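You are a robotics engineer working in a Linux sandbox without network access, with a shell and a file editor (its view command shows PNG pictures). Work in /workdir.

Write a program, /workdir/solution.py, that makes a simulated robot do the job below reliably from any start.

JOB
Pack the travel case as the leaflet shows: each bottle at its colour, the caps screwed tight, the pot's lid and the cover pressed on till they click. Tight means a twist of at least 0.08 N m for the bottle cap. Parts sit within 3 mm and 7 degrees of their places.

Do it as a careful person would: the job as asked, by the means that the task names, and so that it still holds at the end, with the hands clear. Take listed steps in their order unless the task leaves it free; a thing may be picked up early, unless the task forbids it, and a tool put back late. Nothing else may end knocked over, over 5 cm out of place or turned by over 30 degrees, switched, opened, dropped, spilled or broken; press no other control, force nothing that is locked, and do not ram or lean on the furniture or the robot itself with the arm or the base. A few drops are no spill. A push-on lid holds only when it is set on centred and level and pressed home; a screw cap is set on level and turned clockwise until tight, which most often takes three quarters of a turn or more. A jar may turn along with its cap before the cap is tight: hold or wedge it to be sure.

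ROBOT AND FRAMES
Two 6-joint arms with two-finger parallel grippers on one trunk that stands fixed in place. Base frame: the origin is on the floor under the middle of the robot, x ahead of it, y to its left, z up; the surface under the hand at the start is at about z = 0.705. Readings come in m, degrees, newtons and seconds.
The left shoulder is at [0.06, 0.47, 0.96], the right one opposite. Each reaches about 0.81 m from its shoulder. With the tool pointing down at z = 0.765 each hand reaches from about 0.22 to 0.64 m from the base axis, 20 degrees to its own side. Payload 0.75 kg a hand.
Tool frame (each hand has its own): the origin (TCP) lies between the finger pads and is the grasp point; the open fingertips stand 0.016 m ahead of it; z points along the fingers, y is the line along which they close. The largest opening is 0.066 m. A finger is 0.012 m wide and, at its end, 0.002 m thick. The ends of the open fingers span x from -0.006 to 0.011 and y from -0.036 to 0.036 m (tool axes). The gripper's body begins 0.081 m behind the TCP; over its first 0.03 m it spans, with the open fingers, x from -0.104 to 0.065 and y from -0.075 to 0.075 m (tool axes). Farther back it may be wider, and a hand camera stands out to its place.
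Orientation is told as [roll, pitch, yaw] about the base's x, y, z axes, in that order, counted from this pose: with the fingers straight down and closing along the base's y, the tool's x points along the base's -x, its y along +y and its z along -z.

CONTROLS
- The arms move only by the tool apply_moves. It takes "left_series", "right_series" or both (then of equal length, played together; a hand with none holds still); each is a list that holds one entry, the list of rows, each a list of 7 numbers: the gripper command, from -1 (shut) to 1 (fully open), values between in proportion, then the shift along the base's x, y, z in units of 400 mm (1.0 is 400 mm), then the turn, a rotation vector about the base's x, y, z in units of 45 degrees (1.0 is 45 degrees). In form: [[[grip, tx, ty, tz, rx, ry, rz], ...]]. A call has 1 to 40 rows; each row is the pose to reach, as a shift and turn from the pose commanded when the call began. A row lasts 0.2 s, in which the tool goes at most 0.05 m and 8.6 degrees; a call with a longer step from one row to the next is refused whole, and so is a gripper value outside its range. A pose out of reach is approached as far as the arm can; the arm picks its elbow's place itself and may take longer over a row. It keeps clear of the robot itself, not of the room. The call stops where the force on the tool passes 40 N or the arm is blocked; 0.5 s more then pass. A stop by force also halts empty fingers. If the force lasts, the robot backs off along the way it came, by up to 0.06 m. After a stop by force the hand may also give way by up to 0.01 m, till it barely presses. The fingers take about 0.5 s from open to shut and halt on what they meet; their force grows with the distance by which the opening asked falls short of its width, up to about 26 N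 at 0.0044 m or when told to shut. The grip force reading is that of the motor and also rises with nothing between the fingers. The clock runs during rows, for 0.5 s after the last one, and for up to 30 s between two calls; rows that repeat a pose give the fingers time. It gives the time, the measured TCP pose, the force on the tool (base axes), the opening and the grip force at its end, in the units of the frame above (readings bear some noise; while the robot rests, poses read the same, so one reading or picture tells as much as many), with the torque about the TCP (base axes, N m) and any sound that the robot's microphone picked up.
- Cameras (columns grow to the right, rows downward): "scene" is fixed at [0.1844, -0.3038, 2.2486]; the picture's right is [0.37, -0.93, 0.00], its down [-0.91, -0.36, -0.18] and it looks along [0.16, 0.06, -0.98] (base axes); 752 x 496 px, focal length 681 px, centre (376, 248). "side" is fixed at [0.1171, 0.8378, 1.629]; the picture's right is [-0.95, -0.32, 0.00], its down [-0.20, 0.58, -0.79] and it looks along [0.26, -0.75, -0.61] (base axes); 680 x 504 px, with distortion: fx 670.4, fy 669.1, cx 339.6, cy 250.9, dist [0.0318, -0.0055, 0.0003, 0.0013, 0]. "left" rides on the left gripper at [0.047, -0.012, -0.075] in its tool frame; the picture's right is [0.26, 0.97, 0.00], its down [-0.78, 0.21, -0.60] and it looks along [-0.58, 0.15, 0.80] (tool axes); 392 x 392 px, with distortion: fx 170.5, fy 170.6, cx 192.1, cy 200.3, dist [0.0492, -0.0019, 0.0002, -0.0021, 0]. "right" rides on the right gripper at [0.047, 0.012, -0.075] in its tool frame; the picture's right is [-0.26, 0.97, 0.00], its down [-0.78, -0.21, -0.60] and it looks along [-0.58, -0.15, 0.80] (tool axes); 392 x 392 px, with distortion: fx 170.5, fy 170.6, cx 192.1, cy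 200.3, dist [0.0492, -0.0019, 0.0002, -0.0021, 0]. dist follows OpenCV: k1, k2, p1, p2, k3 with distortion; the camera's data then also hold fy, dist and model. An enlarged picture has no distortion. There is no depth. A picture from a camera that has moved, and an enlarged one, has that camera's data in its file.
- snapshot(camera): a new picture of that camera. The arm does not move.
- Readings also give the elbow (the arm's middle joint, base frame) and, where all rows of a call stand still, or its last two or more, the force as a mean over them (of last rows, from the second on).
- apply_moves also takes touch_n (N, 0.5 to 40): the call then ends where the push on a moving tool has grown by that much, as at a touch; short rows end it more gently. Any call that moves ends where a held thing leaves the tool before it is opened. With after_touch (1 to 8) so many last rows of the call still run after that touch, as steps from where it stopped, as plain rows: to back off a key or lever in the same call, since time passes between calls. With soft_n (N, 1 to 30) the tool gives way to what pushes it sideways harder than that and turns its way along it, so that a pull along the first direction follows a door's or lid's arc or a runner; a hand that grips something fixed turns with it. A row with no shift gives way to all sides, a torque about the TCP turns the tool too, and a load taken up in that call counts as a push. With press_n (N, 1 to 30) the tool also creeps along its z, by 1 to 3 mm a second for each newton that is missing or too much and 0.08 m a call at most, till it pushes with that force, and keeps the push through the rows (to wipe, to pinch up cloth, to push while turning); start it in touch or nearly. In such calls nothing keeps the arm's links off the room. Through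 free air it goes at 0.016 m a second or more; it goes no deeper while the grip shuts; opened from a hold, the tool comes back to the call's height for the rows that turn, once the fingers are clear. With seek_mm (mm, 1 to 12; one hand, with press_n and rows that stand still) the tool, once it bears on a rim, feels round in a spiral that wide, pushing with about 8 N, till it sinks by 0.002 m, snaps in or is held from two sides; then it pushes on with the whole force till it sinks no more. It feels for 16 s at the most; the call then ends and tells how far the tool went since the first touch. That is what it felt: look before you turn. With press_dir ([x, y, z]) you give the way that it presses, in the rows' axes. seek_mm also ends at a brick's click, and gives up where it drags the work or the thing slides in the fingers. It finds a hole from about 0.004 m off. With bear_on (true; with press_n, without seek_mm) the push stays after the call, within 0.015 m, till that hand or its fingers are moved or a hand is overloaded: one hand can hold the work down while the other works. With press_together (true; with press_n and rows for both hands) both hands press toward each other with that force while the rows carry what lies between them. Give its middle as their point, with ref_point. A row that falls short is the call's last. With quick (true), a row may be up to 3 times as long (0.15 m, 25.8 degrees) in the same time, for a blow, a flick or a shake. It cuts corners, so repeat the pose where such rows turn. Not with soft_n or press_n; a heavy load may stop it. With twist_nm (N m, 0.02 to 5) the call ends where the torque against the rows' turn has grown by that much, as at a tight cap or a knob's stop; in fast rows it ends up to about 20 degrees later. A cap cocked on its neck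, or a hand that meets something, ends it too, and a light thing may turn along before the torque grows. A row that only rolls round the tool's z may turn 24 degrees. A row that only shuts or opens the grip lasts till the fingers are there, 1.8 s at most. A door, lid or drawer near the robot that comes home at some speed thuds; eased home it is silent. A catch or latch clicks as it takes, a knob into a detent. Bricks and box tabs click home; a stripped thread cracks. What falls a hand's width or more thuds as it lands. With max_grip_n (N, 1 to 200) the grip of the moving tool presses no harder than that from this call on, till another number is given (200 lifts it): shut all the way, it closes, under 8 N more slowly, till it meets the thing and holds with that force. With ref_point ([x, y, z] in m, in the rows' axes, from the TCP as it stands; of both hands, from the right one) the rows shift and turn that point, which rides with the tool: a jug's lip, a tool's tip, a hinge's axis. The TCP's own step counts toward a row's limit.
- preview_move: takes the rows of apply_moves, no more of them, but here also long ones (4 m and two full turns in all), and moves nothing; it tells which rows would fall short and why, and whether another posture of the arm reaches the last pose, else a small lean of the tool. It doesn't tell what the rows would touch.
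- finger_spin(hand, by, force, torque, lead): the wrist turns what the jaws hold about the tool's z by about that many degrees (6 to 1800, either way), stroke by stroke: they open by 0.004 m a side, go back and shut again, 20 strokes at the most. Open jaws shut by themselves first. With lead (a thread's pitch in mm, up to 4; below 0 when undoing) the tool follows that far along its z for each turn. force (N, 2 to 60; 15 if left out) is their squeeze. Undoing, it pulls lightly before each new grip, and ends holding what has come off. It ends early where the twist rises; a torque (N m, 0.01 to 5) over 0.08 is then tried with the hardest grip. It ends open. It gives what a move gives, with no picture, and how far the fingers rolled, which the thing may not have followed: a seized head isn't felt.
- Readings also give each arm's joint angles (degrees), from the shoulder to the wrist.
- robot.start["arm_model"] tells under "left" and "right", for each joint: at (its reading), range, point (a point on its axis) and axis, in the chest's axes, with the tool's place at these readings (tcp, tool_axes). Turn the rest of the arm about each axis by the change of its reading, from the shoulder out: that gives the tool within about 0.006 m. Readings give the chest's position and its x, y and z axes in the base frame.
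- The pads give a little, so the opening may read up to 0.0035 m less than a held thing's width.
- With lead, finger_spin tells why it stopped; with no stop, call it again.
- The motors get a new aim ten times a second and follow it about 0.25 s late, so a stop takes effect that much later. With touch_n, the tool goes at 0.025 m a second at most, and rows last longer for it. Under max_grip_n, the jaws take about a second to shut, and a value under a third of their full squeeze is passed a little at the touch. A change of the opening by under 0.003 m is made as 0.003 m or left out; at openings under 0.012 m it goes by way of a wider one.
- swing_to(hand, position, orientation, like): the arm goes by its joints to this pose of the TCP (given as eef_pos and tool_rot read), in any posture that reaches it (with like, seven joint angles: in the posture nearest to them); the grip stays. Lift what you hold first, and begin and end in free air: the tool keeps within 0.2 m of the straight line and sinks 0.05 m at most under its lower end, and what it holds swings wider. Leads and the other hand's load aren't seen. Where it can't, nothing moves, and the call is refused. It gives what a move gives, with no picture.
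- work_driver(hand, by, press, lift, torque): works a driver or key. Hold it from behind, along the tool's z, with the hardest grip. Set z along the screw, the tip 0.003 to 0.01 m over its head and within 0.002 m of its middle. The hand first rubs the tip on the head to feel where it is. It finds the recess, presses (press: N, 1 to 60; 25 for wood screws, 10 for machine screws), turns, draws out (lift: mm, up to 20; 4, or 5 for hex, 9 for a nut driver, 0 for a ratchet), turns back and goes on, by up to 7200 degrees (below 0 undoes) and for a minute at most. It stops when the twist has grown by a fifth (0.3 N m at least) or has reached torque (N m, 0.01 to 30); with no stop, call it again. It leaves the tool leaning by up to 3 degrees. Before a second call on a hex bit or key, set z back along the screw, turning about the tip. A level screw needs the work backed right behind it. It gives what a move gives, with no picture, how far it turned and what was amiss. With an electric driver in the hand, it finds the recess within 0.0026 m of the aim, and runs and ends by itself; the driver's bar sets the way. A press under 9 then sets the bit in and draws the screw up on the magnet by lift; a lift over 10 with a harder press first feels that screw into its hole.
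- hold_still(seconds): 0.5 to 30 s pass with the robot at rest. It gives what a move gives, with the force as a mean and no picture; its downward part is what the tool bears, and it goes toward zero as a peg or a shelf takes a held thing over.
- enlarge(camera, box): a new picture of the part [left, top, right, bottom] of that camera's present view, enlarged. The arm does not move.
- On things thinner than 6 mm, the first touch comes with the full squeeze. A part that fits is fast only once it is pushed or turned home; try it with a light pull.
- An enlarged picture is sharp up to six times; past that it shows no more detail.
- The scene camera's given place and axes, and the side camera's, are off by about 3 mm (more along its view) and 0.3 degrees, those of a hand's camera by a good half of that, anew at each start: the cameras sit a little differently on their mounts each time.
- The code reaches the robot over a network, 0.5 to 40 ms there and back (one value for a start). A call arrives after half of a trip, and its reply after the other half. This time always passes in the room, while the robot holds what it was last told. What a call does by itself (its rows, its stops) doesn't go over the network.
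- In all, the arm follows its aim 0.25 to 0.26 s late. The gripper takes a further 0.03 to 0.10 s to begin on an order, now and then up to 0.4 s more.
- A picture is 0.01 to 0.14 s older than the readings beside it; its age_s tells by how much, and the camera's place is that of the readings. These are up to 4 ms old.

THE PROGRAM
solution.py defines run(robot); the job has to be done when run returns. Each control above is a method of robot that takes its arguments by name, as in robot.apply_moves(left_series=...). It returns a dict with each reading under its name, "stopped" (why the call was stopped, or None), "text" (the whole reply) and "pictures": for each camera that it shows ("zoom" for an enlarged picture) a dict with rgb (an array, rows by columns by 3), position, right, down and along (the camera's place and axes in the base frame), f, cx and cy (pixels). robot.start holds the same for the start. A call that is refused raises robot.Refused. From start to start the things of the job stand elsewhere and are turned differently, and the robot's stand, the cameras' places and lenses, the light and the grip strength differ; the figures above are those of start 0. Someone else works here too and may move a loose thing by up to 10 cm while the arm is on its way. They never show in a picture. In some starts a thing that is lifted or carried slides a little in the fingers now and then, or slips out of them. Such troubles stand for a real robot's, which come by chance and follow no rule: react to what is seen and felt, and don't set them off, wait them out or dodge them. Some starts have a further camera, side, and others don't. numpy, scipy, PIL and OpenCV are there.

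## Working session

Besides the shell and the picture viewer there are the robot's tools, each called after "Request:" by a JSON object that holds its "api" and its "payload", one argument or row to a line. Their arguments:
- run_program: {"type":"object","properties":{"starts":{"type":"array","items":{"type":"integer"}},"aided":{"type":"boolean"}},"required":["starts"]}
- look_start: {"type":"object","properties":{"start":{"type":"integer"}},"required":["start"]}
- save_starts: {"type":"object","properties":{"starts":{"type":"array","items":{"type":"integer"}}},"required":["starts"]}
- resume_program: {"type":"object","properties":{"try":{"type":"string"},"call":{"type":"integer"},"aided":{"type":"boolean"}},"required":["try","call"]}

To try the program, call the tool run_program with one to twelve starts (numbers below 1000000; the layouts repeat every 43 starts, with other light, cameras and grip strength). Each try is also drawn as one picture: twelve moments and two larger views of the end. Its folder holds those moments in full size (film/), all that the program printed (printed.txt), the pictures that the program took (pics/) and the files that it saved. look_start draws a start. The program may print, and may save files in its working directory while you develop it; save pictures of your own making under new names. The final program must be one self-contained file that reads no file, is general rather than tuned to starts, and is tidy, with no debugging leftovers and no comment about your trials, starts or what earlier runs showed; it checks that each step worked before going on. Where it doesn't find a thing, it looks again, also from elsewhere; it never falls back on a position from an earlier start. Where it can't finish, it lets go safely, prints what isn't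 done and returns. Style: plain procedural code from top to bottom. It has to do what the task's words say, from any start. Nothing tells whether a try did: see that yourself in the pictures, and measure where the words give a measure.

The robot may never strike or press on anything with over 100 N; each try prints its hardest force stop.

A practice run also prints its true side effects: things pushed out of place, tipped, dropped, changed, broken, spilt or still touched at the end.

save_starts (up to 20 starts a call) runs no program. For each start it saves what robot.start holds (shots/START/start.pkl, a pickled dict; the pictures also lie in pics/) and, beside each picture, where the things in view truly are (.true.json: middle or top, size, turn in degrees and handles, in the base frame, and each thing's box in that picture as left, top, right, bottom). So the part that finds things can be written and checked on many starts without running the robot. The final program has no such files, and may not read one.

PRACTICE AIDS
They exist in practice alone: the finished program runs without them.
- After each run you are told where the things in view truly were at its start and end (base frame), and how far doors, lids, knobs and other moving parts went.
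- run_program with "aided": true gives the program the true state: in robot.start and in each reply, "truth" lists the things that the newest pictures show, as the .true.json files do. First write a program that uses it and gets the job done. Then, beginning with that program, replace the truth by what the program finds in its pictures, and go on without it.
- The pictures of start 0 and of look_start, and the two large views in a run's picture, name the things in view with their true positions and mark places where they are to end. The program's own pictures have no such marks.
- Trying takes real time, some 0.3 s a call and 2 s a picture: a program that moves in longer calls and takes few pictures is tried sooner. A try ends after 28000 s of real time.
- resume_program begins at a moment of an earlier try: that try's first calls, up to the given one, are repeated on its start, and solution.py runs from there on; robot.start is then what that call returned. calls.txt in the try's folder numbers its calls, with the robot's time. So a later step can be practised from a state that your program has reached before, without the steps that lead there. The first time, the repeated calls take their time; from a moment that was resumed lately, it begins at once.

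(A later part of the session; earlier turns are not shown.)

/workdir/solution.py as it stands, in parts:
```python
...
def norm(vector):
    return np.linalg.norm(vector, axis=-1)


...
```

View /workdir/runs/052_start144/film.png

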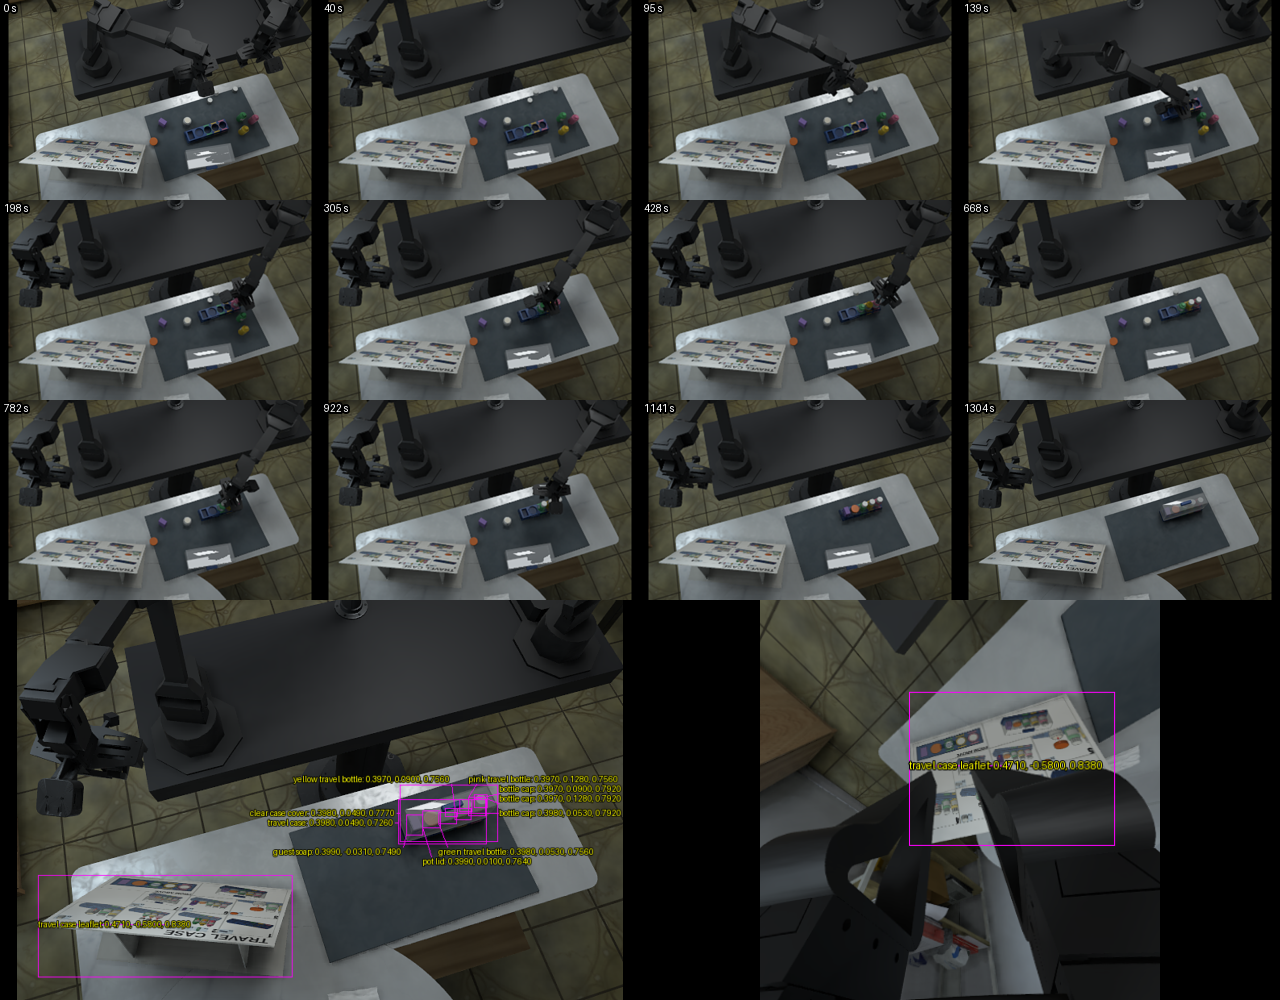

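View /workdir/runs/052_start141/film.png

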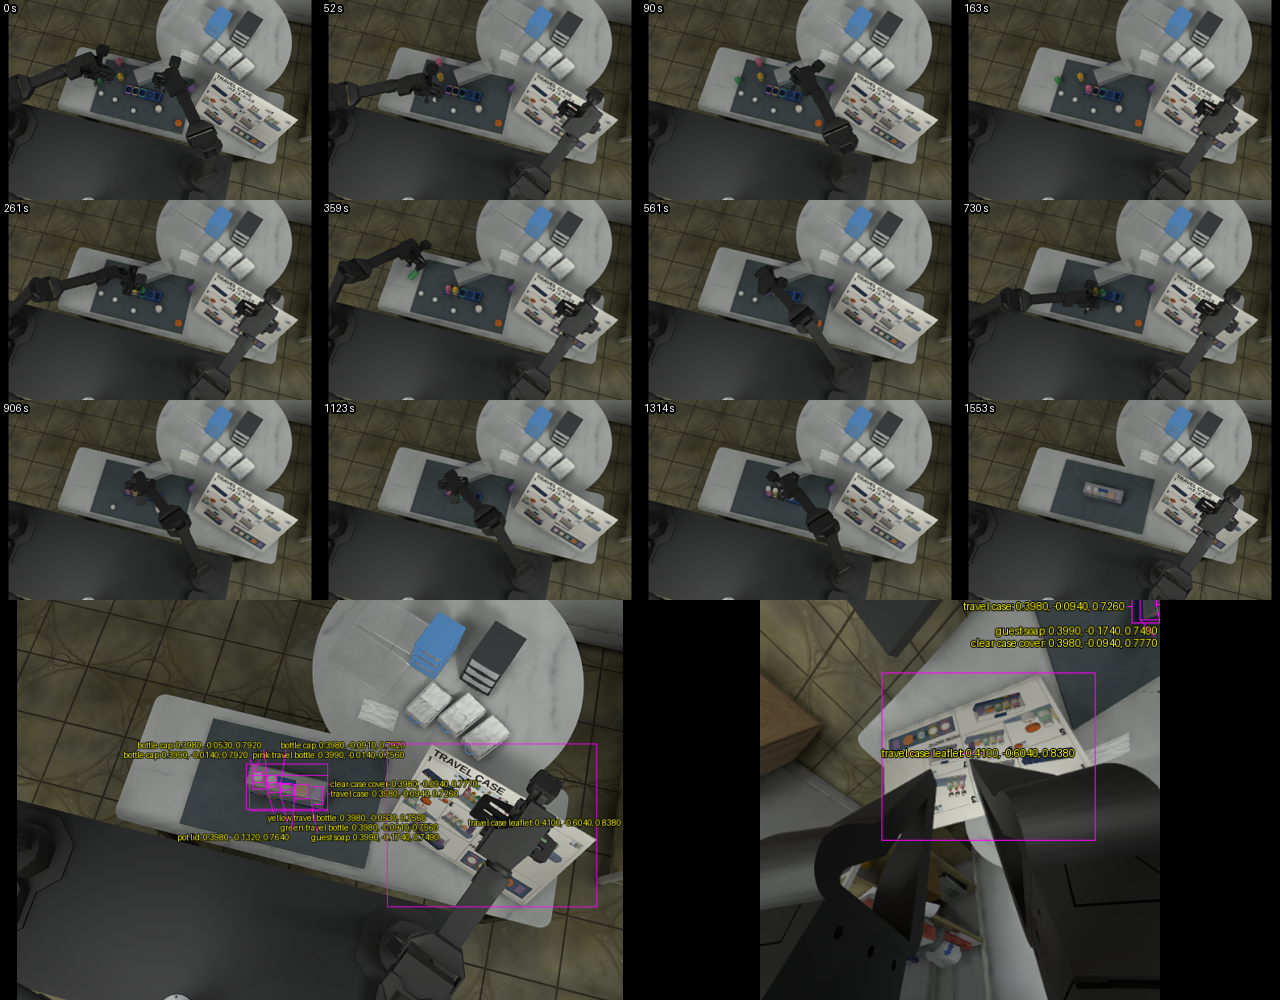

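View /workdir/tmp/a.png

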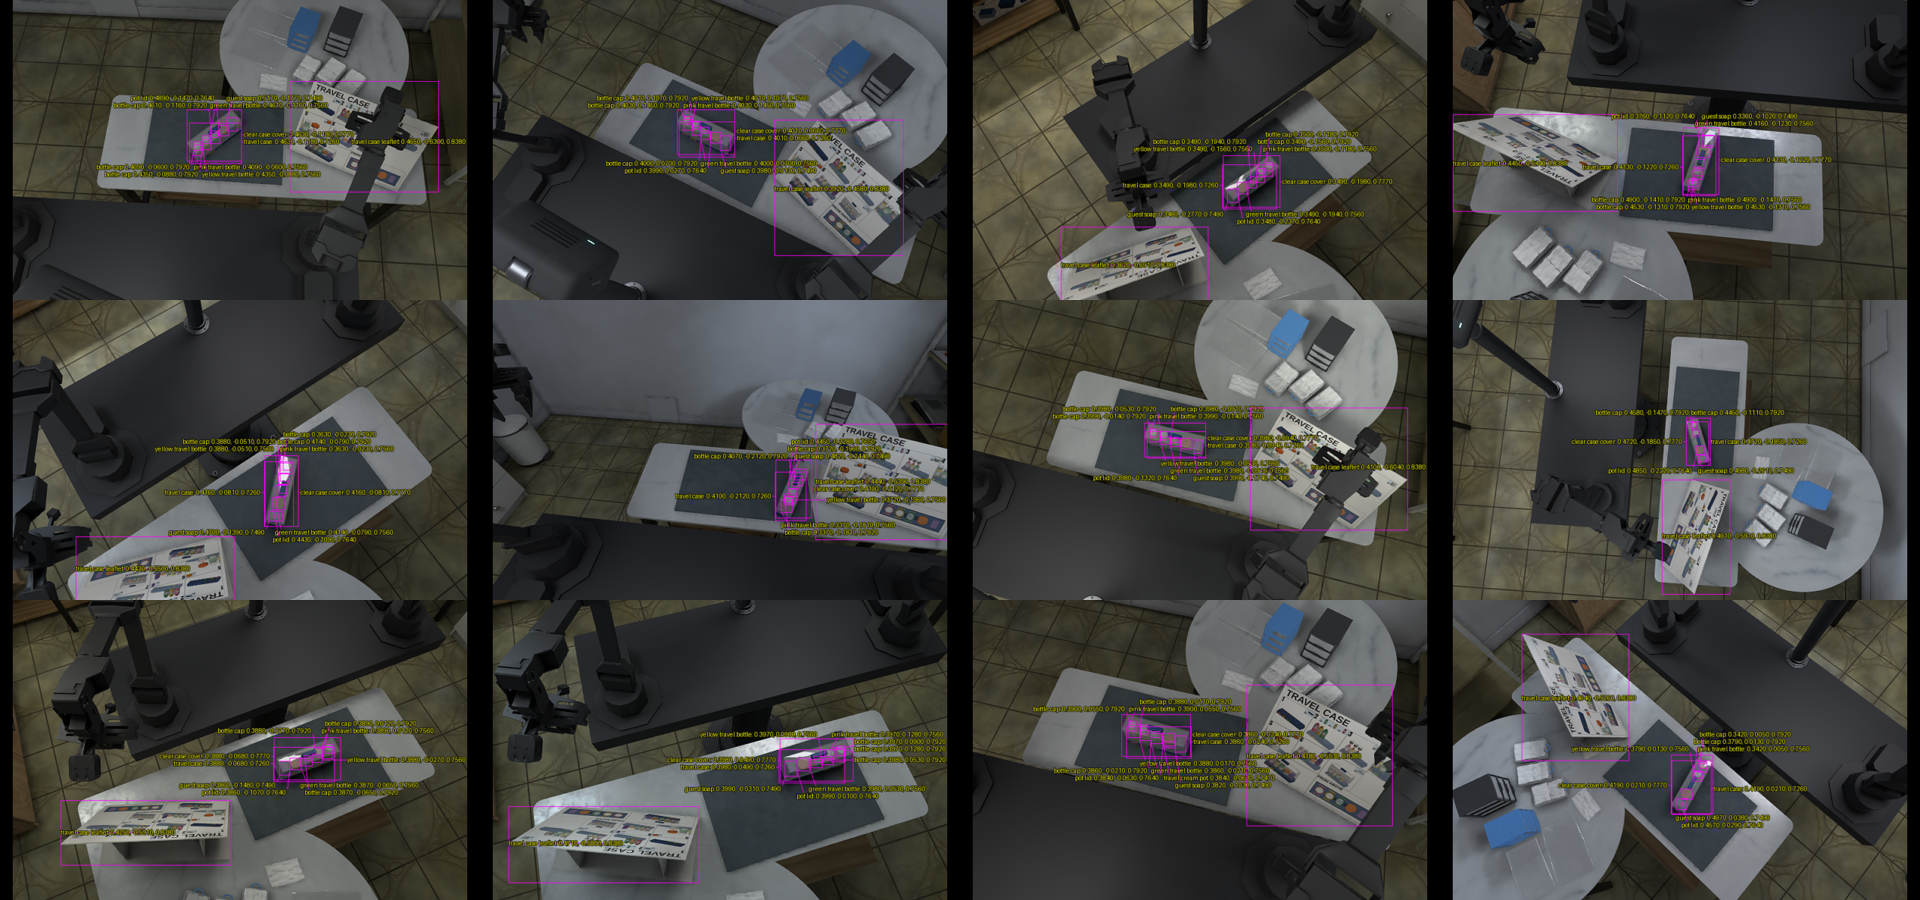

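```bash
cd /workdir && python3 - <<'F'
import numpy as np
# end states as reported: case x,y,yaw; pink, yellow, green, pot, soap (x,y), soap yaw; cover x,y,yaw
E={133:(463,-118,-47,409,-60,435,-88,461,-116,489,-147,517,-177,134,463,-118,133),
134:(401,66,-92,403,145,401,107,400,70,399,27,398,-13,-92,401,66,-92),
135:(349,-198,-91,350,-118,349,-156,349,-194,348,-237,348,-277,-91,349,-198,89),
138:(413,-122,166,490,-141,453,-131,416,-123,376,-112,336,-102,166,413,-122,-14),
139:(416,-81,-47,363,-23,388,-51,414,-79,443,-109,470,-139,133,416,-81,132),
140:(410,-212,-23,337,-181,372,-196,407,-212,445,-228,482,-244,-23,410,-212,-23),
141:(398,-94,-90,399,-14,398,-53,398,-91,398,-132,399,-174,90,398,-94,-90),
142:(472,-185,-70,445,-111,458,-147,471,-183,485,-222,498,-261,-70,472,-185,-70),
143:(388,-68,-91,389,12,388,-27,387,-65,386,-107,386,-148,88,388,-68,89),
144:(398,49,-89,397,128,397,90,398,53,399,10,399,-31,91,398,49,-89),
145:(386,-24,-93,390,55,388,17,386,-21,384,-63,382,-103,87,386,-24,87),
146:(419,21,12,342,5,379,13,416,21,457,29,497,38,-168,419,21,12)}
for n,e in E.items():
    c=np.array(e[:2]); u=np.array([np.cos(np.radians(e[2])),np.sin(np.radians(e[2]))])
    off=[np.linalg.norm(np.array(e[3+2*i:5+2*i])-c-x*u) for i,x in enumerate((-79,-41,-3,39,80))]+[np.linalg.norm(np.array(e[14:16])-c)]
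    print(n,'worst offset %.1f mm'%max(off),'worst turn',max(abs((a-e[2]+90)%180-90) for a in (e[13],e[16])))
F
grep -nE 'open\(|pickle|import |truth|start0|#D' solution.py; awk '$2>640 && $2<790 {printf "%s%s ", ($4=="enlarge"?"e":($4=="apply_moves"?"m":$4)), (($2-l>3.5)?"(" $1 ":" int($2) ")":""); l=$2}' runs/052_start144/calls.txt
```

```text
133 worst offset 0.8 mm worst turn 1
134 worst offset 1.5 mm worst turn 0
135 worst offset 1.2 mm worst turn 0
138 worst offset 1.0 mm worst turn 0
139 worst offset 0.9 mm worst turn 1
140 worst offset 1.8 mm worst turn 0
141 worst offset 1.4 mm worst turn 0
142 worst offset 1.6 mm worst turn 0
143 worst offset 1.3 mm worst turn 1
144 worst offset 1.0 mm worst turn 0
145 worst offset 0.9 mm worst turn 0
146 worst offset 0.6 mm worst turn 0
2:from types import SimpleNamespace as Record
4:import cv2
5:import numpy as np
6:from scipy.spatial import ConvexHull
7:from scipy.spatial.transform import Rotation
m(469:640) e m m m m m e m e e swing_to m(481:654) e e e e(485:660) e e e e e e e e e e(495:666) e e e e e e e e e e e e e e e e e e e e(515:677) e e e e e e e e e(524:684) e e e e e e e m(532:690) e e e e e e e e e m e e e e e e e e e m(552:699) m(553:705) e e e e e e e e e m(563:711) m(564:715) m(565:721) e m m m m m m e m(574:737) m e m m m m m m m m m m m e m m(590:755) e m m(593:764) e m m m m m m m m e m(604:779) e e e m m m m m m m m m m m m 
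```

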